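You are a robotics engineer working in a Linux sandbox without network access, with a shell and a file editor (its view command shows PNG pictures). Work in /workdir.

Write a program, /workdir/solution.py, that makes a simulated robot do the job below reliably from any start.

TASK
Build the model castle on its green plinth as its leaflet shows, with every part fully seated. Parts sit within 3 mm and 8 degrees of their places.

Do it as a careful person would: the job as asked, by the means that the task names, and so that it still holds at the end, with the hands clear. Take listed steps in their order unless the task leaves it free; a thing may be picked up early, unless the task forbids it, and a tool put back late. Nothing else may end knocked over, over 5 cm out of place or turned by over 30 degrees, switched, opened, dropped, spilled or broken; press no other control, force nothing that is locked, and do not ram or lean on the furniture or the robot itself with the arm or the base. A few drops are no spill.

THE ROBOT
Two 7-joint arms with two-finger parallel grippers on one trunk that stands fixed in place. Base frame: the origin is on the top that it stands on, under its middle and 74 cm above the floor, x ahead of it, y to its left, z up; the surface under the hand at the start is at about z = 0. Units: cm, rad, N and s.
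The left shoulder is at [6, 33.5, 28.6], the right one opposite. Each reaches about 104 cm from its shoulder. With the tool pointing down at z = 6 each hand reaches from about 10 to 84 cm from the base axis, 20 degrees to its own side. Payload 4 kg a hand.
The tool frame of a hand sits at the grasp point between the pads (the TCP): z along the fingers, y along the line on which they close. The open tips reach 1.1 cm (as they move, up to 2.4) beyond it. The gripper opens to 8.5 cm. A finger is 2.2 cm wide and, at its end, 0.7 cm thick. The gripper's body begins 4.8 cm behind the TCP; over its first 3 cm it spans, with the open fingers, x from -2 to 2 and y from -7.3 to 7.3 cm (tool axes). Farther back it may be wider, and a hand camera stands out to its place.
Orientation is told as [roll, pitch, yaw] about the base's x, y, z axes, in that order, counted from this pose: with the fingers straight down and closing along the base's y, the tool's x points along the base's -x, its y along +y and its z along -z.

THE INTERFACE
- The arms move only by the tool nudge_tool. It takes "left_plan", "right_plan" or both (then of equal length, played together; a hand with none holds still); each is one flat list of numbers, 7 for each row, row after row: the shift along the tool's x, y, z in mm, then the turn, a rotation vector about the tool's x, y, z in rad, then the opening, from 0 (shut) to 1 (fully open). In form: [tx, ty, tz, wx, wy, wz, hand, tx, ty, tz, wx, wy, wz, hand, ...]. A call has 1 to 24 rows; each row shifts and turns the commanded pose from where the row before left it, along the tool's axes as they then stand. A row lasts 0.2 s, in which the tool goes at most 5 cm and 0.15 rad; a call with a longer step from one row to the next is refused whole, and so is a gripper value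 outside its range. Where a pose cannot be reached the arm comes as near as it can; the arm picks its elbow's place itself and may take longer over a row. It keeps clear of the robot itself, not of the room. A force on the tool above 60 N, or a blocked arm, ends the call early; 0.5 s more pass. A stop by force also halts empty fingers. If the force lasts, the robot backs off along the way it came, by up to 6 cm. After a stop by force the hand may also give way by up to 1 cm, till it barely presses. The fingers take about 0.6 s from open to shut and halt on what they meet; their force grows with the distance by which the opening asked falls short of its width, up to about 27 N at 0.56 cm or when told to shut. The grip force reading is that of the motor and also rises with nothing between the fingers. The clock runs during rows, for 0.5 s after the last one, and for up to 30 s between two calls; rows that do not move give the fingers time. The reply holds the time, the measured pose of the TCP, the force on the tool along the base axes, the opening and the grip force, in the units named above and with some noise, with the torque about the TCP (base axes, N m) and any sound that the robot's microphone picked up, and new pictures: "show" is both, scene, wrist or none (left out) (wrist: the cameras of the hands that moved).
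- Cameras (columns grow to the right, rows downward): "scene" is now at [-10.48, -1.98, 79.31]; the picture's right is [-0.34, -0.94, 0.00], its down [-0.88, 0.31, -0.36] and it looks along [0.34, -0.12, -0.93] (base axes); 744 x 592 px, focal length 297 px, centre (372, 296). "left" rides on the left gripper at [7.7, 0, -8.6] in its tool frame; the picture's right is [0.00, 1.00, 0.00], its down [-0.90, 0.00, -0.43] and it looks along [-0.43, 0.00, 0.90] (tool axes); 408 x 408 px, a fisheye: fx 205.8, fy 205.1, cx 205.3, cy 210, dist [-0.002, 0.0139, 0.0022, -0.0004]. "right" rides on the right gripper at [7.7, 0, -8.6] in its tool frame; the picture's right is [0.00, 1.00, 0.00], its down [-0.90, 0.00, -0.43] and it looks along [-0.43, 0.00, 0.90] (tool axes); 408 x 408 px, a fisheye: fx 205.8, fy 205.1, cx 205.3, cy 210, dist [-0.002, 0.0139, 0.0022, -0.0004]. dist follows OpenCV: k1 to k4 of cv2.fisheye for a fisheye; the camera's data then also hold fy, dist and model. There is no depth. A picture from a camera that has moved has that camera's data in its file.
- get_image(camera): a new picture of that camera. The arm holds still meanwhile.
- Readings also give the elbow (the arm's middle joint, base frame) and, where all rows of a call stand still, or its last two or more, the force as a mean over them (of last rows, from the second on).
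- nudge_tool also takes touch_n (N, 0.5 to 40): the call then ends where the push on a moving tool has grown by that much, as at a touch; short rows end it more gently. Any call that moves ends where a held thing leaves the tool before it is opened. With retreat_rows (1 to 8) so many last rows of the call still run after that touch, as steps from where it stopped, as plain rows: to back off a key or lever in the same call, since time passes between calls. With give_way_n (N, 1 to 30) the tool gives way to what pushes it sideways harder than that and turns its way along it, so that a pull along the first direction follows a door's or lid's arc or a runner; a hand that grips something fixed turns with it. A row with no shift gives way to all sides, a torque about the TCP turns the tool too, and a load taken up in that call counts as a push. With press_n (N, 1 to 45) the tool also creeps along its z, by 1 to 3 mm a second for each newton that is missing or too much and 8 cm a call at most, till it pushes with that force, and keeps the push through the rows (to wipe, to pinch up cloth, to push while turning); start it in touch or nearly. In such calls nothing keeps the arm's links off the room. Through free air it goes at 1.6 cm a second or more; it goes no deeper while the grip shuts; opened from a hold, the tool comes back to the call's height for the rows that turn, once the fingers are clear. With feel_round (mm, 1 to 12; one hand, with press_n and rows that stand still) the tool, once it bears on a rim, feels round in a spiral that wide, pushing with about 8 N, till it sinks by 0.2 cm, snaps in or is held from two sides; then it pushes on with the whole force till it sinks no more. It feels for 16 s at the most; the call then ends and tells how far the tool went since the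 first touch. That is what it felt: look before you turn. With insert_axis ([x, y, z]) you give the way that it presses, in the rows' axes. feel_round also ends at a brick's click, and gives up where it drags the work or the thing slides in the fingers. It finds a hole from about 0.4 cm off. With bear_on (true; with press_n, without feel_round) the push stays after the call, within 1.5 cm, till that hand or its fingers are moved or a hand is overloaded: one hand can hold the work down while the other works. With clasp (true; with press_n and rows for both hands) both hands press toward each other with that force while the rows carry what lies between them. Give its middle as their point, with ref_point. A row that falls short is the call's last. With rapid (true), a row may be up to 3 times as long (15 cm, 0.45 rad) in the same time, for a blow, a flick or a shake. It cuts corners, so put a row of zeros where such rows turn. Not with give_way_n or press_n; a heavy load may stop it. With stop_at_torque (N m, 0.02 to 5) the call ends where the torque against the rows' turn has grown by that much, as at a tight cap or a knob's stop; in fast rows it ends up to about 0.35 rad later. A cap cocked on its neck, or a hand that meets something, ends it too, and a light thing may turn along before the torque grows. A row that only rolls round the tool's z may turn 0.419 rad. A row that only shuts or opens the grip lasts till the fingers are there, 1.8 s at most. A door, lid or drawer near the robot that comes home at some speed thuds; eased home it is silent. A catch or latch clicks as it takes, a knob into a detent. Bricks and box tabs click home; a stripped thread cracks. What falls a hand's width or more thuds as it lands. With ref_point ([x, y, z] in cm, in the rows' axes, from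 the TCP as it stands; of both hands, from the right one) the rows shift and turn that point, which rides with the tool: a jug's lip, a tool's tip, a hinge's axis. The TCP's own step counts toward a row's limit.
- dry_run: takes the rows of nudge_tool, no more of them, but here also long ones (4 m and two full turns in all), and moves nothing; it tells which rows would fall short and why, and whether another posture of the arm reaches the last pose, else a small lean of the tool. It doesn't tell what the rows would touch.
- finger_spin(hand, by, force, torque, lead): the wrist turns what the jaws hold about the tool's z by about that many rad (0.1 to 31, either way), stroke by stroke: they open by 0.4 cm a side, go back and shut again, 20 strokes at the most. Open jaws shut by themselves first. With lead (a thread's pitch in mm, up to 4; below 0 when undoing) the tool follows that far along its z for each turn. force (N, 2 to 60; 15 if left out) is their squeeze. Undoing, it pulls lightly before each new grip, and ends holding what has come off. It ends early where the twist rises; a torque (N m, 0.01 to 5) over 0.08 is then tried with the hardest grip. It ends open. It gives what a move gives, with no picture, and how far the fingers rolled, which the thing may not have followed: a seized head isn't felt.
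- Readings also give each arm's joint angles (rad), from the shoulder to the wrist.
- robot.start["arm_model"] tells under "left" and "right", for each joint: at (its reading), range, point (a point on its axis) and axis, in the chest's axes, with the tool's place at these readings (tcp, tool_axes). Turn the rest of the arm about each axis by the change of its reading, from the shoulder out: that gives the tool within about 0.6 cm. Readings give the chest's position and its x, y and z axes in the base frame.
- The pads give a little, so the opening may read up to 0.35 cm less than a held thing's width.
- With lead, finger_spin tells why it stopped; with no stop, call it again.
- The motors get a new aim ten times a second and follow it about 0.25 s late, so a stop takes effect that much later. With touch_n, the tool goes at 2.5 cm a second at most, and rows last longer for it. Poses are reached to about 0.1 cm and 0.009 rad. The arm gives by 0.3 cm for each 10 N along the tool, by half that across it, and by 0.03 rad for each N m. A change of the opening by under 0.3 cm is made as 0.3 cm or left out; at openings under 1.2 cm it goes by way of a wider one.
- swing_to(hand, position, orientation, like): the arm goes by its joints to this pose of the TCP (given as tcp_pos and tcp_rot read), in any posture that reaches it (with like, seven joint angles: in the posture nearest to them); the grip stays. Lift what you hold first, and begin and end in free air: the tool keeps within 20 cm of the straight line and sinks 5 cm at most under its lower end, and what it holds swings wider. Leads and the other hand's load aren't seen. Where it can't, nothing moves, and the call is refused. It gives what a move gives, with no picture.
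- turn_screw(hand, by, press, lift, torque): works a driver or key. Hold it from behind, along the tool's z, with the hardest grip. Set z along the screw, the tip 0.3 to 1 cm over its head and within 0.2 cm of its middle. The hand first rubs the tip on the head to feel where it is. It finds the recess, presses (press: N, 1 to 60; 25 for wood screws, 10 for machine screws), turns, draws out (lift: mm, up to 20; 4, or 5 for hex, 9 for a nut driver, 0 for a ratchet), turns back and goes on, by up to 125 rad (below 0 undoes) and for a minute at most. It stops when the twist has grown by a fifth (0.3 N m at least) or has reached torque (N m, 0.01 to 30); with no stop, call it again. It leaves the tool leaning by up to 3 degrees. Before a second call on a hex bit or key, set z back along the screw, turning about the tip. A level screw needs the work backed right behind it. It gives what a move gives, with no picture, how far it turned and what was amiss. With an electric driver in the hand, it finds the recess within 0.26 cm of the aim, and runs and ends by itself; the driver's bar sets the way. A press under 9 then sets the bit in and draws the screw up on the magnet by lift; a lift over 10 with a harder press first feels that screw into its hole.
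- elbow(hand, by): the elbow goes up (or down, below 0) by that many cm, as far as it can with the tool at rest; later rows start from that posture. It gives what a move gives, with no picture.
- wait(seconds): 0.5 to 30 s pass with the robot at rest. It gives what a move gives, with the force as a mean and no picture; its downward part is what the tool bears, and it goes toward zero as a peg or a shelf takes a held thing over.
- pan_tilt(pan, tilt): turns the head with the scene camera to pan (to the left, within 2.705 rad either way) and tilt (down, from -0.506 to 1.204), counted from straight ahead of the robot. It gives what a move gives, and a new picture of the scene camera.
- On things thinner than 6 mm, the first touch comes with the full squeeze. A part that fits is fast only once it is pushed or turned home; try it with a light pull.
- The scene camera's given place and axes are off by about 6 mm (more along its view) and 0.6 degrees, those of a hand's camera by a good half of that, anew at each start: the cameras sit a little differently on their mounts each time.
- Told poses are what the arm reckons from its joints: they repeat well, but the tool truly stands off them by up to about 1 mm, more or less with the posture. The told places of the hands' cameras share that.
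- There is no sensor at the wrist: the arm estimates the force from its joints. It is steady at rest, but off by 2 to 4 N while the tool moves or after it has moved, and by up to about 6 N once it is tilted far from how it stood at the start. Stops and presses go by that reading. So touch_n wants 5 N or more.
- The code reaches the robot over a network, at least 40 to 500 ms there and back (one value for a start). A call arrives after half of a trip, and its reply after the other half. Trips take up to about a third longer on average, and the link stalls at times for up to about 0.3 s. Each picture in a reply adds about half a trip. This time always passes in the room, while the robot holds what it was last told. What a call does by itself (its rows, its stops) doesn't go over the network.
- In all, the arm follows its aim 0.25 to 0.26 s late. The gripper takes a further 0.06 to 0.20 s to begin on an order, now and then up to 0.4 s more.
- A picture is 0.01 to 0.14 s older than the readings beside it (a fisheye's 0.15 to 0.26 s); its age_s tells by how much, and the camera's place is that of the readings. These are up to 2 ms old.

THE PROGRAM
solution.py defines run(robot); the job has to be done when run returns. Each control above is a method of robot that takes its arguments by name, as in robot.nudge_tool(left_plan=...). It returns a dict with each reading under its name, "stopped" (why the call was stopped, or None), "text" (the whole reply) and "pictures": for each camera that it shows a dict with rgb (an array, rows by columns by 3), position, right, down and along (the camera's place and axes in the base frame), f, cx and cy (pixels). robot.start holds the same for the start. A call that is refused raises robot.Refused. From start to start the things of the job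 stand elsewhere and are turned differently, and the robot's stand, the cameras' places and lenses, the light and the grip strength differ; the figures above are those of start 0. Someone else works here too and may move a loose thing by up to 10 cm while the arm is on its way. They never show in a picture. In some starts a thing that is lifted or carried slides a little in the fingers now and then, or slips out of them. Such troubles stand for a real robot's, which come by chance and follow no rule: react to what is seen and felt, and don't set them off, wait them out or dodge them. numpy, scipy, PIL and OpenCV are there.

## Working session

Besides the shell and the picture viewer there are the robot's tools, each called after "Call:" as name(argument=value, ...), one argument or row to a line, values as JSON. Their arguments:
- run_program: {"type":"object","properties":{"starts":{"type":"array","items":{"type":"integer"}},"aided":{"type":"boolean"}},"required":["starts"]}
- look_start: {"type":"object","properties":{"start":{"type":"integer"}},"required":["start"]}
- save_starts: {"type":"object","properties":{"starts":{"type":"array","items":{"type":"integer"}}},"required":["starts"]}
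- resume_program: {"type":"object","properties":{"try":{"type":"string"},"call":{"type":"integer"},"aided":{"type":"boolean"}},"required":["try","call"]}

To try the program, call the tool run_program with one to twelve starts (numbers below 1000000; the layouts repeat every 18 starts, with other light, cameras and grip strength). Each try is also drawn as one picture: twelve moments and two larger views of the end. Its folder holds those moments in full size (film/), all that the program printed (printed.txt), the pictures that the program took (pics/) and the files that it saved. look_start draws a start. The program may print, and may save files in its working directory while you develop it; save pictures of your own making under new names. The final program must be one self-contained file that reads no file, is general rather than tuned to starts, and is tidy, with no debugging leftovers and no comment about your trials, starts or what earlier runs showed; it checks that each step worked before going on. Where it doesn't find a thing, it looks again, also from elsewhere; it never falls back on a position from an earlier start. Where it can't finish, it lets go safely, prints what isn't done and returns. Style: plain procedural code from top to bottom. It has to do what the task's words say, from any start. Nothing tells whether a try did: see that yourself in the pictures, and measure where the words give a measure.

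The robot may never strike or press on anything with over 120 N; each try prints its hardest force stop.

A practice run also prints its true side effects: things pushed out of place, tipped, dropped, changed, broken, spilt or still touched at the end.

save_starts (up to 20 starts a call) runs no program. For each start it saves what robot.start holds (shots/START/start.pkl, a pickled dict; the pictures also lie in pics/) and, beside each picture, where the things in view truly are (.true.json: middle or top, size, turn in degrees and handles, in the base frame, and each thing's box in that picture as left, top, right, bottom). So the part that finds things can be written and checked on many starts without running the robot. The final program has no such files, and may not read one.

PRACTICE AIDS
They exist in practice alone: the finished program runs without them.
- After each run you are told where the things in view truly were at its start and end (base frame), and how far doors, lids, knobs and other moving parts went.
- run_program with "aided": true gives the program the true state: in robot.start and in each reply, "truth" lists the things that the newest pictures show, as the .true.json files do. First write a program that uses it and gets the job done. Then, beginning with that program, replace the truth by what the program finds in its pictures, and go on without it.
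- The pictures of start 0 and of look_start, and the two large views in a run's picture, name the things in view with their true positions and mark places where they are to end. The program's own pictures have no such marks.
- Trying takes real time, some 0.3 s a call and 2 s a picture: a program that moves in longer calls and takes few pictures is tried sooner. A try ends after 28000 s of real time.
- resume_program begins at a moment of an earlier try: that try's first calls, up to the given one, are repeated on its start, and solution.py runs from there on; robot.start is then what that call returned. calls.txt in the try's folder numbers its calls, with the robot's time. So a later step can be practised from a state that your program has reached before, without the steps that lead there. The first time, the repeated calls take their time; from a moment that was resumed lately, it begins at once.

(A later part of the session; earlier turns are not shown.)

Call:
run_program(
  starts=[288,289,293,294,297,298,299,300],
)

```text
start 288: the program ran to its end; ended at 1316 s after 574 calls; force stops 0; side effects: none; picture: runs/035_start288/film.png
truly, at the start (base frame, cm): long castle wall middle [41.5, -30.0, 3.2], turned -90.0 degrees; short castle wall middle [20.4, -21.3, 3.2], turned 90.0 degrees; short castle wall middle [25.7, -27.8, 3.2], turned -34.0 degrees; castle gate middle [41.0, 13.0, 4.2], turned -90.0 degrees; portcullis middle [32.5, -28.5, 4.6], turned -90.0 degrees; gatehouse top middle [47.5, 31.3, 1.3], turned 172.0 degrees; grey tower foot middle [17.1, 30.2, 2.7], turned 0.0 degrees; white turret middle [35.4, 18.0, 3.1], turned -49.0 degrees; blue turret roof middle [33.1, 28.8, 3.0], turned 164.0 degrees; grey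 tower foot middle [45.3, -0.2, 3.1], turned 40.0 degrees; white turret middle [47.5, 20.2, 3.1], turned -174.0 degrees; blue turret roof middle [27.0, 18.6, 3.0], turned 171.0 degrees; castle keep middle [34.2, -35.6, 5.0], turned 18.0 degrees; keep battlement middle [27.7, -47.7, 2.0], turned -159.0 degrees; red flag middle [41.5, -43.5, 3.5], turned -90.0 degrees; castle leaflet middle [62.8, -11.0, 13.3], turned -90.0 degrees
truly, at the end (base frame, cm): long castle wall middle [35.6, -8.4, 3.9], turned 90.0 degrees; short castle wall middle [32.1, -16.5, 3.9], turned 0.0 degrees; short castle wall middle [32.1, -0.5, 3.9], turned -180.0 degrees; castle gate middle [26.9, -8.4, 4.9], turned -90.0 degrees; portcullis middle [26.9, -8.4, 5.3], turned 90.0 degrees; gatehouse top middle [26.9, -8.4, 8.4], turned -90.0 degrees; grey tower foot middle [26.9, -16.4, 4.4], turned -23.0 degrees; white turret middle [26.8, -16.4, 8.0], turned -138.0 degrees; blue turret roof middle [27.0, -0.4, 11.5], turned 73.0 degrees; grey tower foot middle [26.9, -0.5, 4.4], turned -64.0 degrees; white turret middle [26.9, -0.4, 8.0], turned 104.0 degrees; blue turret roof middle [26.9, -16.4, 11.5], turned 78.0 degrees; castle keep middle [31.7, -8.5, 5.7], turned -180.0 degrees; keep battlement middle [31.7, -8.5, 10.4], turned 90.0 degrees; red flag middle [31.7, -9.6, 12.9], turned -89.0 degrees
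The castle is built.

start 289: the program ran to its end; ended at 1232 s after 594 calls; force stops 0; side effects: none; picture: runs/035_start289/film.png
truly, at the start (base frame, cm): long castle wall middle [41.5, -25.0, 3.2], turned -90.0 degrees; short castle wall middle [19.9, -11.3, 3.2], turned -64.0 degrees; short castle wall middle [30.7, -30.3, 3.2], turned -52.0 degrees; castle gate middle [41.0, 18.0, 4.2], turned -90.0 degrees; portcullis middle [32.5, -23.5, 4.6], turned -90.0 degrees; gatehouse top middle [42.6, 33.4, 2.5], turned 17.0 degrees; grey tower foot middle [16.7, -2.6, 2.8], turned 152.0 degrees; white turret middle [15.5, 6.0, 2.6], turned -100.0 degrees; blue turret roof middle [35.4, 22.3, 3.0], turned 73.0 degrees; grey tower foot middle [45.2, 3.6, 3.1], turned 47.0 degrees; white turret middle [56.7, 26.5, 2.2], turned 121.0 degrees; blue turret roof middle [26.2, 35.6, 2.8], turned 149.0 degrees; castle keep middle [21.5, -30.1, 5.0], turned 12.0 degrees; keep battlement middle [32.1, -40.7, 2.3], turned 98.0 degrees; red flag middle [41.5, -38.5, 3.5], turned -90.0 degrees; castle leaflet middle [61.7, -5.8, 13.3], turned -88.0 degrees
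truly, at the end (base frame, cm): long castle wall middle [35.6, -3.4, 3.9], turned 90.0 degrees; short castle wall middle [32.1, -11.5, 3.9], turned -180.0 degrees; short castle wall middle [32.1, 4.5, 3.9], turned 180.0 degrees; castle gate middle [26.9, -3.5, 4.9], turned -90.0 degrees; portcullis middle [26.9, -3.5, 5.3], turned 90.0 degrees; gatehouse top middle [26.9, -3.5, 8.4], turned -90.0 degrees; grey tower foot middle [26.9, -11.4, 4.4], turned 22.0 degrees; white turret middle [26.9, -11.4, 8.0], turned 89.0 degrees; blue turret roof middle [26.9, 4.6, 11.5], turned -15.0 degrees; grey tower foot middle [26.8, 4.6, 4.4], turned 26.0 degrees; white turret middle [26.8, 4.6, 8.0], turned -146.0 degrees; blue turret roof middle [26.9, -11.4, 11.5], turned 180.0 degrees; castle keep middle [31.7, -3.5, 5.7], turned 90.0 degrees; keep battlement middle [31.6, -3.5, 10.4], turned 90.0 degrees; red flag middle [31.6, -4.5, 12.9], turned -92.0 degrees
roof: the left hand did not get there: no way
The castle is built.

start 293: the program ran to its end; ended at 1377 s after 615 calls; force stops 0; side effects: none; picture: runs/035_start293/film.png
truly, at the start (base frame, cm): long castle wall middle [47.9, -17.8, 3.2], turned 88.0 degrees; short castle wall middle [18.6, -11.9, 3.2], turned 152.0 degrees; short castle wall middle [17.3, -41.5, 2.3], turned -78.0 degrees; castle gate middle [41.0, 18.0, 4.2], turned -90.0 degrees; portcullis middle [32.5, -23.5, 4.6], turned -90.0 degrees; gatehouse top middle [36.1, 28.4, 2.5], turned 75.0 degrees; grey tower foot middle [15.4, 8.6, 2.6], turned 155.0 degrees; white turret middle [19.4, 21.1, 3.1], turned 150.0 degrees; blue turret roof middle [16.3, 30.9, 2.6], turned -136.0 degrees; grey tower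 foot middle [33.3, 12.6, 3.1], turned -41.0 degrees; white turret middle [48.4, 28.1, 3.1], turned -6.0 degrees; blue turret roof middle [34.9, 21.1, 3.0], turned -169.0 degrees; castle keep middle [21.4, -32.0, 5.0], turned 61.0 degrees; keep battlement middle [36.8, -42.7, 2.0], turned 71.0 degrees; red flag middle [41.5, -38.5, 3.5], turned -90.0 degrees; castle leaflet middle [63.2, -10.1, 13.3], turned -93.0 degrees
truly, at the end (base frame, cm): long castle wall middle [35.6, -3.5, 3.9], turned -90.0 degrees; short castle wall middle [32.1, 4.5, 3.9], turned 0.0 degrees; short castle wall middle [32.1, -11.5, 3.9], turned -180.0 degrees; castle gate middle [26.9, -3.4, 4.9], turned -90.0 degrees; portcullis middle [26.9, -3.4, 5.3], turned 90.0 degrees; gatehouse top middle [27.0, -3.4, 8.4], turned -90.0 degrees; grey tower foot middle [26.9, 4.5, 4.4], turned -22.0 degrees; white turret middle [26.9, 4.6, 8.0], turned 54.0 degrees; blue turret roof middle [26.8, -11.4, 11.5], turned -5.0 degrees; grey tower foot middle [26.9, -11.4, 4.4], turned -108.0 degrees; white turret middle [26.9, -11.4, 8.0], turned -94.0 degrees; blue turret roof middle [26.8, 4.6, 11.5], turned 102.0 degrees; castle keep middle [31.7, -3.4, 5.7], turned 180.0 degrees; keep battlement middle [31.7, -3.5, 10.4], turned 0.0 degrees; red flag middle [31.7, -4.5, 12.9], turned -89.0 degrees
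The castle is built.

start 294: the program ran to its end; ended at 1327 s after 637 calls; force stops 0; side effects: none; picture: runs/035_start294/film.png
truly, at the start (base frame, cm): long castle wall middle [40.7, -12.9, 3.2], turned 65.0 degrees; short castle wall middle [26.9, -39.5, 1.1], turned 109.0 degrees; short castle wall middle [17.5, -38.5, 2.8], turned 110.0 degrees; castle gate middle [36.0, 23.0, 4.2], turned -90.0 degrees; portcullis middle [27.5, -18.5, 4.6], turned -90.0 degrees; gatehouse top middle [41.4, 42.6, 1.3], turned 175.0 degrees; grey tower foot middle [27.0, 37.0, 3.1], turned -96.0 degrees; white turret middle [3.5, 8.6, 2.2], turned -149.0 degrees; blue turret roof middle [22.2, 28.9, 3.0], turned 82.0 degrees; grey tower foot middle [28.7, 18.0, 3.1], turned 131.0 degrees; white turret middle [46.2, 32.6, 2.6], turned 126.0 degrees; blue turret roof middle [30.1, 29.2, 3.0], turned 95.0 degrees; castle keep middle [30.8, -27.2, 5.0], turned 105.0 degrees; keep battlement middle [20.8, -15.8, 2.3], turned -109.0 degrees; red flag middle [36.5, -33.5, 3.5], turned -90.0 degrees; castle leaflet middle [56.2, 5.9, 13.3], turned -90.0 degrees
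truly, at the end (base frame, cm): long castle wall middle [30.6, 1.6, 3.9], turned -90.0 degrees; short castle wall middle [27.1, -6.4, 3.9], turned -180.0 degrees; short castle wall middle [27.1, 9.5, 3.9], turned 0.0 degrees; castle gate middle [21.9, 1.5, 4.9], turned -90.0 degrees; portcullis middle [21.8, 1.6, 5.3], turned 90.0 degrees; gatehouse top middle [21.9, 1.6, 8.4], turned -90.0 degrees; grey tower foot middle [21.9, -6.5, 4.4], turned 126.0 degrees; white turret middle [21.9, 9.6, 8.0], turned -38.0 degrees; blue turret roof middle [21.9, 9.6, 11.5], turned -8.0 degrees; grey tower foot middle [21.9, 9.6, 4.4], turned -67.0 degrees; white turret middle [22.0, -6.4, 8.0], turned 83.0 degrees; blue turret roof middle [22.0, -6.4, 11.5], turned 7.0 degrees; castle keep middle [26.7, 1.5, 5.7], turned -90.0 degrees; keep battlement middle [26.7, 1.6, 10.4], turned -180.0 degrees; red flag middle [26.8, 0.5, 12.9], turned -87.0 degrees
The castle is built.

start 297: the program ran to its end; ended at 1792 s after 732 calls; force stops 0; side effects: none; picture: runs/035_start297/film.png
truly, at the start (base frame, cm): long castle wall middle [42.2, 6.9, 3.2], turned 79.0 degrees; short castle wall middle [13.3, -1.2, 3.2], turned -13.0 degrees; short castle wall middle [18.9, -34.6, 0.6], turned -165.0 degrees; castle gate middle [36.0, 28.0, 4.2], turned -90.0 degrees; portcullis middle [27.5, -13.5, 4.6], turned -90.0 degrees; gatehouse top middle [32.9, 43.9, 2.5], turned -15.0 degrees; grey tower foot middle [22.8, 43.5, 3.1], turned -2.0 degrees; white turret middle [17.1, 35.0, 3.1], turned -166.0 degrees; blue turret roof middle [43.4, 33.1, 3.0], turned 133.0 degrees; grey tower foot middle [40.5, 19.3, 3.1], turned 173.0 degrees; white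 turret middle [13.2, 6.7, 3.1], turned 141.0 degrees; blue turret roof middle [13.1, 43.7, 2.8], turned 154.0 degrees; castle keep middle [14.6, -22.2, 5.0], turned -18.0 degrees; keep battlement middle [45.2, -19.6, 2.0], turned 64.0 degrees; red flag middle [36.5, -28.5, 3.5], turned -90.0 degrees; castle leaflet middle [57.0, 6.4, 13.3], turned -92.0 degrees
truly, at the end (base frame, cm): long castle wall middle [30.6, 6.5, 3.9], turned -90.0 degrees; short castle wall middle [27.1, 14.5, 3.9], turned 180.0 degrees; short castle wall middle [27.1, -1.6, 3.9], turned 0.0 degrees; castle gate middle [21.9, 6.5, 4.9], turned -90.0 degrees; portcullis middle [22.0, 6.5, 5.3], turned 90.0 degrees; gatehouse top middle [21.9, 6.5, 8.4], turned 90.0 degrees; grey tower foot middle [21.9, -1.5, 4.4], turned -168.0 degrees; white turret middle [22.0, -1.5, 8.0], turned -35.0 degrees; blue turret roof middle [22.0, 14.5, 11.5], turned 43.0 degrees; grey tower foot middle [21.9, 14.5, 4.4], turned 58.0 degrees; white turret middle [22.0, 14.5, 8.0], turned 52.0 degrees; blue turret roof middle [22.0, -1.5, 11.5], turned 79.0 degrees; castle keep middle [26.7, 6.5, 5.7], turned 90.0 degrees; keep battlement middle [26.7, 6.5, 10.4], turned 0.0 degrees; red flag middle [26.7, 5.4, 12.9], turned -90.0 degrees
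short wall: the short wall is not where it was seen
The castle is built.

start 298: the program ran to its end; ended at 1607 s after 636 calls; force stops 0; side effects: none; picture: runs/035_start298/film.png
truly, at the start (base frame, cm): long castle wall middle [45.0, -17.4, 3.2], turned -84.0 degrees; short castle wall middle [27.4, -36.5, 3.2], turned 157.0 degrees; short castle wall middle [18.6, -12.8, 3.2], turned 123.0 degrees; castle gate middle [41.0, 13.0, 4.2], turned -90.0 degrees; portcullis middle [32.5, -28.5, 4.6], turned -90.0 degrees; gatehouse top middle [51.8, 13.4, 1.3], turned -90.0 degrees; grey tower foot middle [16.0, 29.6, 2.6], turned -65.0 degrees; white turret middle [50.3, 24.5, 2.8], turned 56.0 degrees; blue turret roof middle [20.5, 22.1, 3.0], turned -4.0 degrees; grey tower foot middle [34.2, 7.2, 3.1], turned -172.0 degrees; white turret middle [18.4, 12.3, 3.1], turned -2.0 degrees; blue turret roof middle [16.9, -0.5, 2.8], turned 27.0 degrees; castle keep middle [12.4, -40.2, 2.0], turned -150.0 degrees; keep battlement middle [35.9, -36.2, 2.3], turned 151.0 degrees; red flag middle [41.5, -43.5, 3.5], turned -90.0 degrees; castle leaflet middle [62.9, -12.8, 13.3], turned -92.0 degrees
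truly, at the end (base frame, cm): long castle wall middle [35.6, -8.5, 3.9], turned 90.0 degrees; short castle wall middle [32.2, -16.5, 3.9], turned -180.0 degrees; short castle wall middle [32.0, -0.5, 3.9], turned 0.0 degrees; castle gate middle [27.0, -8.5, 4.9], turned 90.0 degrees; portcullis middle [27.0, -8.4, 5.3], turned 90.0 degrees; gatehouse top middle [27.0, -8.5, 8.4], turned 90.0 degrees; grey tower foot middle [26.9, -0.5, 4.4], turned 80.0 degrees; white turret middle [26.9, -0.4, 8.0], turned 12.0 degrees; blue turret roof middle [26.9, -0.4, 11.5], turned -91.0 degrees; grey tower foot middle [27.0, -16.5, 4.4], turned 133.0 degrees; white turret middle [27.0, -16.5, 8.0], turned -98.0 degrees; blue turret roof middle [27.0, -16.5, 11.5], turned 139.0 degrees; castle keep middle [31.7, -8.5, 5.7], turned 0.0 degrees; keep battlement middle [31.7, -8.5, 10.4], turned -180.0 degrees; red flag middle [31.7, -9.6, 12.9], turned -92.0 degrees
The castle is built.

start 299: the program ran to its end; ended at 1711 s after 746 calls; force stops 0; side effects: none; picture: runs/035_start299/film.png
truly, at the start (base frame, cm): long castle wall middle [30.5, -14.0, 3.2], turned 179.0 degrees; short castle wall middle [33.6, -24.1, 3.2], turned -22.0 degrees; short castle wall middle [36.3, -38.4, 2.8], turned -67.0 degrees; castle gate middle [41.0, 23.0, 4.2], turned -90.0 degrees; portcullis middle [32.5, -18.5, 4.6], turned -90.0 degrees; gatehouse top middle [45.1, 31.2, 2.5], turned 1.0 degrees; grey tower foot middle [35.0, 26.9, 3.1], turned 11.0 degrees; white turret middle [16.6, 23.5, 2.8], turned -39.0 degrees; blue turret roof middle [16.6, 13.7, 2.7], turned -22.0 degrees; grey tower foot middle [47.0, 20.5, 3.1], turned -33.0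 degrees; white turret middle [44.2, 37.7, 3.1], turned -120.0 degrees; blue turret roof middle [33.2, 38.0, 3.0], turned -77.0 degrees; castle keep middle [27.4, -36.3, 5.0], turned 114.0 degrees; keep battlement middle [18.2, -6.2, 2.3], turned -135.0 degrees; red flag middle [41.5, -33.5, 3.5], turned -90.0 degrees; castle leaflet middle [64.3, 0.1, 13.3], turned -90.0 degrees
truly, at the end (base frame, cm): long castle wall middle [35.7, 1.6, 3.9], turned 90.0 degrees; short castle wall middle [32.1, -6.4, 3.9], turned 0.0 degrees; short castle wall middle [32.1, 9.6, 3.9], turned -180.0 degrees; castle gate middle [27.0, 1.6, 4.9], turned -90.0 degrees; portcullis middle [26.9, 1.6, 5.3], turned 90.0 degrees; gatehouse top middle [26.9, 1.6, 8.4], turned 90.0 degrees; grey tower foot middle [27.0, 9.5, 4.4], turned 147.0 degrees; white turret middle [26.9, -6.4, 8.0], turned 99.0 degrees; blue turret roof middle [27.0, 9.6, 11.5], turned -110.0 degrees; grey tower foot middle [26.9, -6.4, 4.4], turned 22.0 degrees; white turret middle [27.0, 9.6, 8.0], turned 135.0 degrees; blue turret roof middle [26.9, -6.4, 11.5], turned -166.0 degrees; castle keep middle [31.8, 1.5, 5.7], turned -90.0 degrees; keep battlement middle [31.8, 1.5, 10.4], turned -90.0 degrees; red flag middle [31.9, 0.4, 12.9], turned -89.0 degrees
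short wall: the short wall has slipped out of the right hand
turret: the turret has slipped out of the left hand
The castle is built.

start 300: the program ran to its end; ended at 1534 s after 687 calls; force stops 0; side effects: none; picture: runs/035_start300/film.png
truly, at the start (base frame, cm): long castle wall middle [37.6, -17.8, 3.2], turned -107.0 degrees; short castle wall middle [15.3, -6.1, 3.2], turned 75.0 degrees; short castle wall middle [17.7, -24.1, 3.2], turned -10.0 degrees; castle gate middle [36.0, 18.0, 4.2], turned -90.0 degrees; portcullis middle [27.5, -23.5, 4.6], turned -90.0 degrees; gatehouse top middle [46.8, 24.5, 1.3], turned -104.0 degrees; grey tower foot middle [35.8, 31.7, 3.1], turned -64.0 degrees; white turret middle [13.8, 21.9, 3.1], turned -124.0 degrees; blue turret roof middle [11.7, 9.9, 2.7], turned 118.0 degrees; grey tower foot middle [43.1, 13.9, 3.1], turned -174.0 degrees; white turret middle [26.5, 22.5, 3.1], turned -90.0 degrees; blue turret roof middle [19.3, 35.6, 2.8], turned -80.0 degrees; castle keep middle [21.6, -31.6, 5.0], turned -99.0 degrees; keep battlement middle [30.7, -35.7, 2.3], turned -69.0 degrees; red flag middle [36.5, -38.5, 3.5], turned -90.0 degrees; castle leaflet middle [58.2, -6.1, 13.3], turned -88.0 degrees
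truly, at the end (base frame, cm): long castle wall middle [30.6, -3.5, 3.9], turned 90.0 degrees; short castle wall middle [27.1, -11.5, 3.9], turned 0.0 degrees; short castle wall middle [27.2, 4.4, 3.9], turned 180.0 degrees; castle gate middle [21.9, -3.5, 4.9], turned -90.0 degrees; portcullis middle [21.8, -3.4, 5.3], turned 90.0 degrees; gatehouse top middle [21.9, -3.4, 8.4], turned 90.0 degrees; grey tower foot middle [21.9, 4.5, 4.4], turned 52.0 degrees; white turret middle [21.9, -11.6, 8.0], turned 145.0 degrees; blue turret roof middle [21.9, 4.6, 11.5], turned 14.0 degrees; grey tower foot middle [21.9, -11.5, 4.4], turned -97.0 degrees; white turret middle [21.9, 4.6, 8.0], turned 177.0 degrees; blue turret roof middle [21.9, -11.6, 11.5], turned 44.0 degrees; castle keep middle [26.7, -3.5, 5.7], turned 0.0 degrees; keep battlement middle [26.6, -3.4, 10.4], turned 90.0 degrees; red flag middle [26.6, -4.5, 12.9], turned -94.0 degrees
tower foot: the tower foot does not go in
roof: the roof has slipped out of the right hand
The castle is built.
```

```bash
cd /workdir && md5sum solution.py && ls runs/035_start300 && cat runs/035_start300/printed.txt && ls runs/035_start300/pics | tail -4; ls runs/035_start300/film | tail -5
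```

```text
0c8ca4fe07d506abe810d5439816bf03  solution.py
calls.txt
film
film.png
pics
printed.txt
solution.py
tower foot: the tower foot does not go in
roof: the roof has slipped out of the right hand
The castle is built.
743_right.json
743_right.png
745_right.json
745_right.png
07_683s.png
08_846s.png
09_1049s.png
10_1301s.png
11_1534s.png
```

View /workdir/runs/035_start299/film.png

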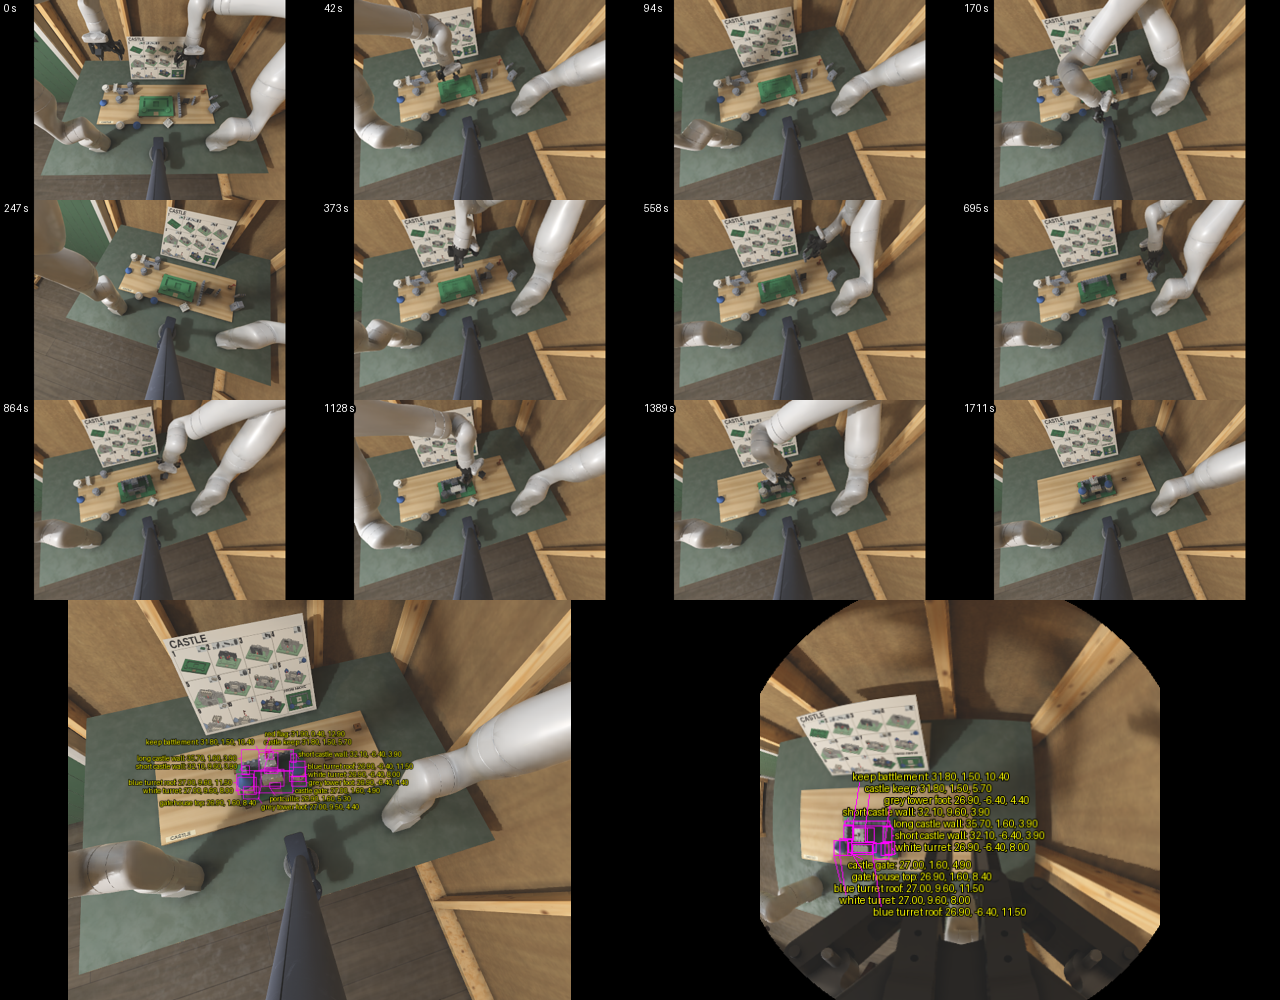

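Call:
run_program(
  starts=[302,304,308,309,310,313,314,319],
)

```text
start 302: the program ran to its end; ended at 1375 s after 608 calls; force stops 0; side effects: none; picture: runs/036_start302/film.png
truly, at the start (base frame, cm): long castle wall middle [45.6, -3.1, 3.2], turned -83.0 degrees; short castle wall middle [27.8, -21.7, 3.2], turned 11.0 degrees; short castle wall middle [14.6, -31.3, 0.6], turned 54.0 degrees; castle gate middle [41.0, 23.0, 4.2], turned -90.0 degrees; portcullis middle [32.5, -18.5, 4.6], turned -90.0 degrees; gatehouse top middle [38.7, 35.3, 2.5], turned -2.0 degrees; grey tower foot middle [25.6, 17.9, 3.1], turned 16.0 degrees; white turret middle [18.8, 27.8, 3.1], turned -55.0 degrees; blue turret roof middle [48.9, 30.2, 3.0], turned 35.0 degrees; grey tower foot middle [34.8, 20.6, 3.1], turned 30.0 degrees; white turret middle [26.9, 27.1, 3.1], turned 15.0 degrees; blue turret roof middle [43.5, 41.3, 2.6], turned -107.0 degrees; castle keep middle [42.7, -25.9, 5.0], turned -106.0 degrees; keep battlement middle [19.8, -22.9, 2.3], turned 174.0 degrees; red flag middle [41.5, -33.5, 3.5], turned -90.0 degrees; castle leaflet middle [61.7, 1.8, 13.3], turned -91.0 degrees
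truly, at the end (base frame, cm): long castle wall middle [35.5, 1.5, 3.9], turned 90.0 degrees; short castle wall middle [32.0, 9.5, 3.9], turned 0.0 degrees; short castle wall middle [32.1, -6.5, 3.9], turned 0.0 degrees; castle gate middle [26.9, 1.6, 4.9], turned -90.0 degrees; portcullis middle [26.9, 1.5, 5.3], turned 90.0 degrees; gatehouse top middle [26.9, 1.5, 8.4], turned 90.0 degrees; grey tower foot middle [26.9, -6.4, 4.4], turned 0.0 degrees; white turret middle [26.9, -6.4, 8.0], turned -177.0 degrees; blue turret roof middle [26.9, -6.4, 11.5], turned 155.0 degrees; grey tower foot middle [26.9, 9.6, 4.4], turned 175.0 degrees; white turret middle [26.9, 9.6, 8.0], turned -75.0 degrees; blue turret roof middle [27.0, 9.6, 11.5], turned 95.0 degrees; castle keep middle [31.7, 1.5, 5.7], turned 90.0 degrees; keep battlement middle [31.6, 1.5, 10.4], turned 90.0 degrees; red flag middle [31.7, 0.4, 12.9], turned -87.0 degrees
The castle is built.

start 304: the program ran to its end; ended at 4987 s after 2051 calls; force stops 0; side effects: none; picture: runs/036_start304/film.png
truly, at the start (base frame, cm): long castle wall middle [46.5, 0.5, 3.2], turned 110.0 degrees; short castle wall middle [14.4, -12.4, 0.6], turned -69.0 degrees; short castle wall middle [25.8, -34.9, 3.2], turned 156.0 degrees; castle gate middle [41.0, 23.0, 4.2], turned -90.0 degrees; portcullis middle [32.5, -18.5, 4.6], turned -90.0 degrees; gatehouse top middle [21.1, 38.3, 2.5], turned 99.0 degrees; grey tower foot middle [19.3, 17.5, 3.1], turned -47.0 degrees; white turret middle [38.3, 37.9, 3.1], turned 51.0 degrees; blue turret roof middle [50.9, 27.8, 2.6], turned 148.0 degrees; grey tower foot middle [31.5, 19.5, 3.1], turned -90.0 degrees; white turret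 middle [25.3, 28.7, 3.1], turned -98.0 degrees; blue turret roof middle [47.0, 36.4, 3.0], turned -116.0 degrees; castle keep middle [44.4, -24.8, 5.0], turned 3.0 degrees; keep battlement middle [34.7, -32.2, 2.3], turned 88.0 degrees; red flag middle [41.5, -33.6, 3.5], turned -90.0 degrees; castle leaflet middle [61.5, 1.5, 13.3], turned -90.0 degrees
truly, at the end (base frame, cm): long castle wall middle [35.5, 1.6, 3.9], turned -90.0 degrees; short castle wall middle [32.0, -6.5, 3.9], turned 0.0 degrees; short castle wall middle [32.0, 9.5, 3.9], turned 0.0 degrees; castle gate middle [26.8, 1.5, 4.9], turned -90.0 degrees; portcullis middle [26.8, 1.6, 5.3], turned 90.0 degrees; gatehouse top middle [26.8, 1.7, 8.4], turned -90.0 degrees; grey tower foot middle [26.8, 15.1, 3.4], turned 153.0 degrees; white turret middle [26.7, -6.5, 8.0], turned -35.0 degrees; blue turret roof middle [26.7, -6.5, 11.5], turned 128.0 degrees; grey tower foot middle [26.8, -6.5, 4.4], turned 169.0 degrees; white turret middle [40.4, 23.3, 3.1], turned -63.0 degrees; blue turret roof middle [28.8, 24.4, 2.2], turned -45.0 degrees; castle keep middle [31.6, 1.5, 5.7], turned -90.0 degrees; keep battlement middle [31.6, 1.5, 10.4], turned 91.0 degrees; red flag middle [31.6, -12.4, 1.1], turned -100.0 degrees
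short wall: the short wall has slipped out of the left hand
keep: the keep has slipped out of the right hand
the short wall is not in its seat
short wall: the short wall has slid in the left hand
roof: the roof has slipped out of the left hand
the roof is not in its seat
flag: the flag has slipped out of the right hand
the roof is not in its seat
the roof is not in its seat
the turret is not in its seat
the short wall is not in its seat
short wall: the short wall does not go in
short wall: the short wall has slid in the right hand
the tower foot is not in its seat
tower foot: the left hand did not get hold of the tower foot
tower foot: the right hand did not get hold of the tower foot
the long wall is not in its seat
long wall: the long wall has slipped out of the left hand
Not done: tower foot, turret, roof, flag

start 308: the program ran to its end; ended at 1551 s after 635 calls; force stops 0; side effects: none; picture: runs/036_start308/film.png
truly, at the start (base frame, cm): long castle wall middle [45.8, -7.1, 3.2], turned -83.0 degrees; short castle wall middle [16.4, -36.2, 2.8], turned 22.0 degrees; short castle wall middle [18.5, -10.5, 3.2], turned -12.0 degrees; castle gate middle [41.0, 23.0, 4.2], turned -90.0 degrees; portcullis middle [32.5, -18.5, 4.6], turned -90.0 degrees; gatehouse top middle [43.4, 41.2, 2.1], turned 135.0 degrees; grey tower foot middle [16.7, -3.3, 2.8], turned 52.0 degrees; white turret middle [18.7, 27.3, 3.1], turned -131.0 degrees; blue turret roof middle [22.1, 36.5, 3.0], turned 89.0 degrees; grey tower foot middle [46.2, 21.3, 3.1], turned 12.0 degrees; white turret middle [35.4, 27.2, 3.1], turned -56.0 degrees; blue turret roof middle [35.7, 40.8, 2.7], turned -87.0 degrees; castle keep middle [12.8, -19.2, 2.0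], turned 51.0 degrees; keep battlement middle [29.5, -37.2, 2.1], turned 94.0 degrees; red flag middle [41.5, -33.5, 3.5], turned -90.0 degrees; castle leaflet middle [62.0, 1.4, 13.3], turned -93.0 degrees
truly, at the end (base frame, cm): long castle wall middle [35.6, 1.5, 3.9], turned 90.0 degrees; short castle wall middle [32.1, -6.5, 3.9], turned -180.0 degrees; short castle wall middle [32.1, 9.5, 3.9], turned 180.0 degrees; castle gate middle [26.9, 1.5, 4.9], turned -90.0 degrees; portcullis middle [26.9, 1.6, 5.3], turned 90.0 degrees; gatehouse top middle [26.9, 1.5, 8.4], turned -90.0 degrees; grey tower foot middle [26.9, 9.5, 4.4], turned -145.0 degrees; white turret middle [26.9, -6.4, 8.0], turned 101.0 degrees; blue turret roof middle [26.9, 9.5, 11.5], turned -15.0 degrees; grey tower foot middle [26.9, -6.5, 4.4], turned -33.0 degrees; white turret middle [26.9, 9.5, 8.0], turned -145.0 degrees; blue turret roof middle [26.8, -6.4, 11.5], turned 108.0 degrees; castle keep middle [31.7, 1.5, 5.7], turned 180.0 degrees; keep battlement middle [31.6, 1.5, 10.4], turned 0.0 degrees; red flag middle [31.6, 0.5, 12.9], turned -92.0 degrees
The castle is built.

start 309: the program ran to its end; ended at 1837 s after 736 calls; force stops 0; side effects: none; picture: runs/036_start309/film.png
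truly, at the start (base frame, cm): long castle wall middle [51.4, -15.2, 0.6], turned -90.0 degrees; short castle wall middle [16.5, -4.2, 2.3], turned 103.0 degrees; short castle wall middle [33.9, -39.7, 0.6], turned -6.0 degrees; castle gate middle [41.0, 23.0, 4.2], turned -90.0 degrees; portcullis middle [32.5, -18.5, 4.6], turned -90.0 degrees; gatehouse top middle [50.6, 39.5, 1.3], turned 105.0 degrees; grey tower foot middle [40.8, 40.7, 2.8], turned -124.0 degrees; white turret middle [15.9, 29.0, 2.7], turned 23.0 degrees; blue turret roof middle [20.8, 39.1, 3.0], turned -54.0 degrees; grey tower foot middle [45.3, 10.3, 3.1], turned -105.0 degrees; white turret middle [18.4, 10.3, 3.1], turned -17.0 degrees; blue turret roof middle [31.5, 35.3, 3.0], turned -90.0 degrees; castle keep middle [23.4, -43.2, 2.0], turned 7.0 degrees; keep battlement middle [49.6, -31.2, 2.1], turned -157.0 degrees; red flag middle [41.5, -33.5, 3.5], turned -90.0 degrees; castle leaflet middle [63.4, 1.2, 13.3], turned -89.0 degrees
truly, at the end (base frame, cm): long castle wall middle [35.6, 1.5, 3.9], turned -90.0 degrees; short castle wall middle [32.1, 9.5, 3.9], turned 0.0 degrees; short castle wall middle [32.1, -6.5, 3.9], turned 180.0 degrees; castle gate middle [26.9, 1.5, 4.9], turned -90.0 degrees; portcullis middle [26.9, 1.5, 5.3], turned 90.0 degrees; gatehouse top middle [26.9, 1.5, 8.4], turned 90.0 degrees; grey tower foot middle [26.9, 9.5, 4.4], turned -79.0 degrees; white turret middle [26.9, -6.4, 8.0], turned 111.0 degrees; blue turret roof middle [26.9, -6.4, 11.5], turned -114.0 degrees; grey tower foot middle [26.9, -6.5, 4.4], turned -31.0 degrees; white turret middle [27.0, 9.5, 8.0], turned -106.0 degrees; blue turret roof middle [27.0, 9.5,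 11.5], turned -90.0 degrees; castle keep middle [31.7, 1.5, 5.7], turned -90.0 degrees; keep battlement middle [31.7, 1.5, 10.4], turned 0.0 degrees; red flag middle [31.7, 0.4, 12.9], turned -91.0 degrees
short wall: the short wall is not where it was seen
The castle is built.

start 310: the program ran to its end; ended at 2157 s after 996 calls; force stops 0; side effects: castle foot0 on the floor; picture: runs/036_start310/film.png
truly, at the start (base frame, cm): long castle wall middle [42.3, -8.3, 3.2], turned -153.0 degrees; short castle wall middle [15.9, 11.8, 2.8], turned 3.0 degrees; short castle wall middle [38.4, -18.0, 3.2], turned -149.0 degrees; castle gate middle [41.0, 33.0, 4.2], turned -90.0 degrees; portcullis middle [32.5, -8.5, 4.6], turned -90.0 degrees; gatehouse top middle [32.2, 37.0, 2.5], turned -42.0 degrees; grey tower foot middle [18.7, 27.3, 3.1], turned -51.0 degrees; white turret middle [21.3, 37.5, 3.1], turned -144.0 degrees; blue turret roof middle [24.4, 49.4, 3.0], turned 82.0 degrees; grey tower foot middle [43.2, 17.8, 3.1], turned 129.0 degrees; white turret middle [48.5, 40.7, 3.1], turned -55.0 degrees; blue turret roof middle [33.0, 49.3, 3.0], turned 67.0 degrees; castle keep middle [24.2, -25.5, 5.0], turned 165.0 degrees; keep battlement middle [47.6, -20.2, 2.3], turned -21.0 degrees; red flag middle [41.5, -23.5, 3.5], turned -90.0 degrees; castle leaflet middle [64.3, 6.8, 13.3], turned -90.0 degrees
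truly, at the end (base frame, cm): long castle wall middle [35.7, 11.5, 3.9], turned 90.0 degrees; short castle wall middle [32.2, 3.5, 3.9], turned 180.0 degrees; short castle wall middle [32.2, 19.5, 3.9], turned 180.0 degrees; castle gate middle [27.0, 11.5, 4.9], turned -90.0 degrees; portcullis middle [27.0, 11.6, 5.3], turned 90.0 degrees; gatehouse top middle [27.0, 11.5, 8.4], turned -90.0 degrees; grey tower foot middle [-27.3, -18.1, -71.8], turned -133.0 degrees; white turret middle [21.3, 37.5, 3.1], turned -144.0 degrees; blue turret roof middle [24.4, 49.4, 3.0], turned 82.0 degrees; grey tower foot middle [27.0, 19.5, 4.4], turned -4.0 degrees; white turret middle [48.5, 40.7, 3.1], turned -55.0 degrees; blue turret roof middle [33.0, 49.3, 3.0], turned 67.0 degrees; castle keep middle [31.7, 11.5, 5.7], turned -90.0 degrees; keep battlement middle [47.6, -20.2, 2.3], turned -21.0 degrees; red flag middle [41.5, -23.5, 3.5], turned -90.0 degrees
long wall: the long wall does not go in
long wall: the long wall has slid in the right hand
tower foot: the tower foot has slid in the right hand
tower foot: the tower foot has slipped out of the right hand
the short wall is not in its seat
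tower foot: no tower foot was found
Not done: tower foot, turret, turret, roof, roof, battlement, flag

start 313: the program ran to its end; ended at 3296 s after 1510 calls; force stops 0; side effects: none; picture: runs/036_start313/film.png
truly, at the start (base frame, cm): long castle wall middle [36.5, -10.0, 3.2], turned -90.0 degrees; short castle wall middle [15.7, -10.1, 3.2], turned -121.0 degrees; short castle wall middle [19.2, -30.1, 0.6], turned 4.0 degrees; castle gate middle [36.0, 33.0, 4.2], turned -90.0 degrees; portcullis middle [27.5, -8.5, 4.6], turned -90.0 degrees; gatehouse top middle [17.2, 50.5, 2.3], turned 116.0 degrees; grey tower foot middle [10.7, 15.0, 2.6], turned -87.0 degrees; white turret middle [4.4, 6.3, 2.2], turned -135.0 degrees; blue turret roof middle [42.6, 38.6, 3.0], turned -101.0 degrees; grey tower foot middle [27.1, 27.3, 3.1], turned 81.0 degrees; white turret middle [31.8, 47.6, 3.1], turned -48.0 degrees; blue turret roof middle [23.5, 50.6, 2.8], turned 85.0 degrees; castle keep middle [40.2, -32.4, 2.0], turned 176.0 degrees; keep battlement middle [45.5, -19.5, 2.0], turned -152.0 degrees; red flag middle [36.5, -23.5, 3.5], turned -90.0 degrees; castle leaflet middle [57.2, 7.9, 13.3], turned -87.0 degrees
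truly, at the end (base frame, cm): long castle wall middle [30.6, 11.6, 3.9], turned 90.0 degrees; short castle wall middle [27.1, 19.6, 3.9], turned -180.0 degrees; short castle wall middle [27.1, 3.6, 3.9], turned -180.0 degrees; castle gate middle [21.9, 11.6, 4.9], turned 90.0 degrees; portcullis middle [22.0, 11.6, 5.3], turned 90.0 degrees; gatehouse top middle [21.9, 11.6, 8.4], turned 90.0 degrees; grey tower foot middle [21.9, 19.6, 4.4], turned 86.0 degrees; white turret middle [21.9, 19.6, 8.0], turned -125.0 degrees; blue turret roof middle [21.9, 3.6, 11.5], turned 169.0 degrees; grey tower foot middle [22.0, 3.6, 4.4], turned 46.0 degrees; white turret middle [21.9, 3.6, 8.0], turned -57.0 degrees; blue turret roof middle [22.0, 19.6, 11.5], turned 69.0 degrees; castle keep middle [26.7, 11.6, 5.7], turned -180.0 degrees; keep battlement middle [26.8, 11.7, 10.4], turned -180.0 degrees
gate: the gate has slid in the left hand
gate: the gate has slipped out of the left hand
gatehouse top: the gatehouse top has slipped out of the left hand
turret: the turret is not where it was seen
turret: the turret has slipped out of the left hand
turret: the turret can't be reached
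battlement: the battlement does not go in
flag: the pennant points askew
flag: the flag has slipped out of the right hand
flag: no flag was found
Not done: flag

start 314: the program ran to its end; ended at 1592 s after 700 calls; force stops 0; side effects: none; picture: runs/036_start314/film.png
truly, at the start (base frame, cm): long castle wall middle [43.4, 8.7, 3.2], turned -80.0 degrees; short castle wall middle [19.5, -4.6, 3.2], turned -134.0 degrees; short castle wall middle [42.2, -11.0, 3.2], turned 109.0 degrees; castle gate middle [36.0, 38.0, 4.2], turned -90.0 degrees; portcullis middle [27.5, -3.5, 4.6], turned -90.0 degrees; gatehouse top middle [42.2, 39.8, 2.5], turned 105.0 degrees; grey tower foot middle [18.1, 32.0, 3.1], turned 2.0 degrees; white turret middle [22.7, 45.1, 3.1], turned -70.0 degrees; blue turret roof middle [14.2, 52.3, 3.0], turned 63.0 degrees; grey tower foot middle [27.8, 32.8, 3.1], turned -21.0 degrees; white turret middle [4.5, 23.4, 2.2], turned -16.0 degrees; blue turret roof middle [23.2, 56.1, 2.7], turned 118.0 degrees; castle keep middle [13.9, 3.3, 5.0], turned 108.0 degrees; keep battlement middle [12.2, 13.1, 2.1], turned 69.0 degrees; red flag middle [36.5, -18.5, 3.5], turned -90.0 degrees; castle leaflet middle [58.7, 14.3, 13.3], turned -90.0 degrees
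truly, at the end (base frame, cm): long castle wall middle [30.6, 16.6, 3.9], turned 90.0 degrees; short castle wall middle [27.1, 8.5, 3.9], turned 180.0 degrees; short castle wall middle [27.1, 24.6, 3.9], turned 0.0 degrees; castle gate middle [21.9, 16.6, 4.9], turned 90.0 degrees; portcullis middle [21.9, 16.6, 5.3], turned 90.0 degrees; gatehouse top middle [21.9, 16.6, 8.4], turned 90.0 degrees; grey tower foot middle [21.9, 8.5, 4.4], turned -164.0 degrees; white turret middle [21.8, 24.6, 8.0], turned 154.0 degrees; blue turret roof middle [21.9, 8.5, 11.5], turned -55.0 degrees; grey tower foot middle [21.9, 24.6, 4.4], turned -161.0 degrees; white turret middle [21.9, 8.5, 8.0], turned 67.0 degrees; blue turret roof middle [21.8, 24.7, 11.5], turned 136.0 degrees; castle keep middle [26.8, 16.6, 5.7], turned -90.0 degrees; keep battlement middle [26.8, 16.6, 10.4], turned 90.0 degrees; red flag middle [26.7, 15.5, 12.9], turned -93.0 degrees
The castle is built.

start 319: the program ran to its end; ended at 1410 s after 658 calls; force stops 0; side effects: none; picture: runs/036_start319/film.png
truly, at the start (base frame, cm): long castle wall middle [46.3, -9.7, 3.2], turned 86.0 degrees; short castle wall middle [45.1, -22.7, 3.2], turned -114.0 degrees; short castle wall middle [37.1, -17.7, 3.2], turned 127.0 degrees; castle gate middle [41.0, 33.0, 4.2], turned -90.0 degrees; portcullis middle [32.5, -8.5, 4.6], turned -90.0 degrees; gatehouse top middle [47.2, 36.5, 2.5], turned 26.0 degrees; grey tower foot middle [16.2, 11.9, 2.7], turned -111.0 degrees; white turret middle [19.9, 30.7, 3.1], turned 39.0 degrees; blue turret roof middle [25.5, 49.4, 3.0], turned -23.0 degrees; grey tower foot middle [45.0, 11.3, 3.1], turned -11.0 degrees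; white turret middle [31.5, 37.5, 3.1], turned -90.0 degrees; blue turret roof middle [33.7, 44.4, 3.0], turned 17.0 degrees; castle keep middle [25.9, -32.2, 2.0], turned -25.0 degrees; keep battlement middle [18.9, -26.5, 2.0], turned 156.0 degrees; red flag middle [41.5, -23.5, 3.5], turned -90.0 degrees; castle leaflet middle [61.4, 9.8, 13.3], turned -87.0 degrees
truly, at the end (base frame, cm): long castle wall middle [35.6, 11.5, 3.9], turned 90.0 degrees; short castle wall middle [32.2, 3.5, 3.9], turned -180.0 degrees; short castle wall middle [32.1, 19.5, 3.9], turned 0.0 degrees; castle gate middle [26.9, 11.5, 4.9], turned 90.0 degrees; portcullis middle [26.9, 11.6, 5.3], turned 90.0 degrees; gatehouse top middle [27.0, 11.6, 8.4], turned -90.0 degrees; grey tower foot middle [26.9, 3.5, 4.4], turned 159.0 degrees; white turret middle [27.0, 3.5, 8.0], turned -99.0 degrees; blue turret roof middle [27.0, 3.5, 11.5], turned -39.0 degrees; grey tower foot middle [26.9, 19.5, 4.4], turned -122.0 degrees; white turret middle [26.9, 19.5, 8.0], turned 107.0 degrees; blue turret roof middle [27.0, 19.5, 11.5], turned -71.0 degrees; castle keep middle [31.8, 11.5, 5.7], turned 0.0 degrees; keep battlement middle [31.8, 11.5, 10.4], turned -90.0 degrees; red flag middle [31.8, 10.4, 12.9], turned -89.0 degrees
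long wall: the long wall has slipped out of the right hand
The castle is built.
```

```bash
cd /workdir; head -c 1500 runs/036_start310/calls.txt; echo; grep -n -i "left the tool\|thud" runs/036_start310/calls.txt | cut -c1-260; wc runs/036_start3{04,10,13}/calls.txt; cat t30.py; cat mont.py | head -30
```

```text
1 13.3 s pan_tilt
2 13.4 s get_image
3 14.9 s pan_tilt
4 15.1 s get_image
5 22.2 s nudge_tool
6 23.8 s nudge_tool
7 25.7 s swing_to
8 29.1 s nudge_tool
9 33.7 s nudge_tool
10 36.4 s nudge_tool
11 42.2 s nudge_tool
12 42.2 s get_image
13 45.2 s nudge_tool
14 45.3 s get_image
15 48.2 s nudge_tool
16 48.2 s get_image
17 50.0 s nudge_tool
18 52.6 s swing_to
19 55.9 s nudge_tool
20 61.7 s nudge_tool
21 61.8 s get_image
22 63.1 s elbow
23 65.9 s nudge_tool
24 66.0 s get_image
25 68.9 s nudge_tool
26 69.0 s get_image
27 74.8 s nudge_tool
28 77.5 s swing_to
29 80.1 s nudge_tool
30 84.3 s nudge_tool
31 84.4 s get_image
32 86.0 s elbow
33 88.2 s nudge_tool
34 88.2 s get_image
35 89.7 s nudge_tool
36 89.8 s get_image
37 95.5 s nudge_tool
38 101.7 s nudge_tool
39 103.2 s nudge_tool
40 103.3 s get_image
41 109.5 s nudge_tool
42 114.9 s nudge_tool
43 116.5 s nudge_tool
44 116.6 s get_image
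45 118.3 s elbow
46 123.9 s nudge_tool
47 129.1 s nudge_tool
48 129.1 s get_image
49 130.4 s elbow
50 132.4 s nudge_tool
51 132.5 s get_image
52 133.6 s elbow
53 135.0 s nudge_tool
54 135.1 s get_image
55 136.3 s elbow
56 138.6 s nudge_tool
57 138.7 s get_image
58 140.0 s elbow
59 141.6 s nudge_tool
60 141.7 s get_image
61 143.0 s nudge_tool
62 143.1 s get_image
63 144.3 s nudge_tool
64 144.4 s get_image
65 145.9 s nudge_tool
66 146.0 s get_image
67 152.0 s nudge_tool
68 152.0 s get_image
69 153.5 s nudge_tool
70 153.6 s get_image
71 154.8 s elbow
72 156.8 s nudge_tool
73 156.9 s get_image
74 158.2 s elb
  2051   8204  48358 runs/036_start304/calls.txt
   996   3984  22586 runs/036_start310/calls.txt
  1510   6040  35081 runs/036_start313/calls.txt
  4557  18228 106025 total
from ov import *
import json,glob
from PIL import Image
run=sys.argv[1]; c=np.array([float(a) for a in sys.argv[2:5]]); lo,hi=int(sys.argv[5]),int(sys.argv[6])
d=glob.glob('/workdir/runs/%s*'%run)[0]
out=[]
for f in sorted(glob.glob(d+'/pics/*.json'),key=lambda f:int(f.split('/')[-1].split('_')[0])):
    n=int(f.split('/')[-1].split('_')[0])
    if not lo<=n<=hi or 'true' in f or 'scene' in f: continue
    j=json.load(open(f)); 
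    if not out: print(j.keys())
    p=np.array(j['position']); R=np.array([j['right'],j['down'],j['along']])
    q=R@(c-p); r=np.hypot(*q[:2]); th=np.arctan2(r,q[2]); u=np.array([j['cx'],j['cy']])+j['f']*th*q[:2]/r
    if th>0.7 or norm(q)>32: continue
    im=cv2.imread(f.replace('.json','.png')); z=4; rr=60; o=np.round(u-rr)
    im=cv2.warpAffine(im,np.array([[z,0,-o[0]*z],[0,z,-o[1]*z]],float),(2*rr*z,2*rr*z),flags=cv2.INTER_CUBIC)
    im=np.uint8(255*(im/255)**.7); cv2.putText(im,'%d %s'%(n,np.round(p-c)),(4,16),0,.6,(0,255,255),2); out.append(im)
print(len(out)); out=out[:: max(1,len(out)//6)][:6]
mont(out,3,1,'v/ov.png')
import sys, cv2, numpy as np
def mont(files, cols, scale, out, crop=None):
    ims=[]
    for f in files:
        im=cv2.imread(f) if isinstance(f,str) else f
        if crop: im=im[crop[1]:crop[3],crop[0]:crop[2]]
        im=cv2.resize(im,None,fx=scale,fy=scale,interpolation=cv2.INTER_CUBIC if scale>1 else cv2.INTER_AREA)
        if isinstance(f,str): cv2.putText(im,f.split('/')[-1][:-4],(4,14),0,0.45,(0,255,255),1)
        ims.append(im)
    h=max(i.shape[0] for i in ims); w=max(i.shape[1] for i in ims)
    rows=(len(ims)+cols-1)//cols
    M=np.zeros((rows*h,cols*w,3),np.uint8)
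    for k,i in enumerate(ims):
        M[k//cols*h:k//cols*h+i.shape[0],k%cols*w:k%cols*w+i.shape[1]]=i
    cv2.imwrite(out,M)
if __name__=='__main__':
    mont(sys.argv[4:],int(sys.argv[1]),float(sys.argv[2]),sys.argv[3])
```

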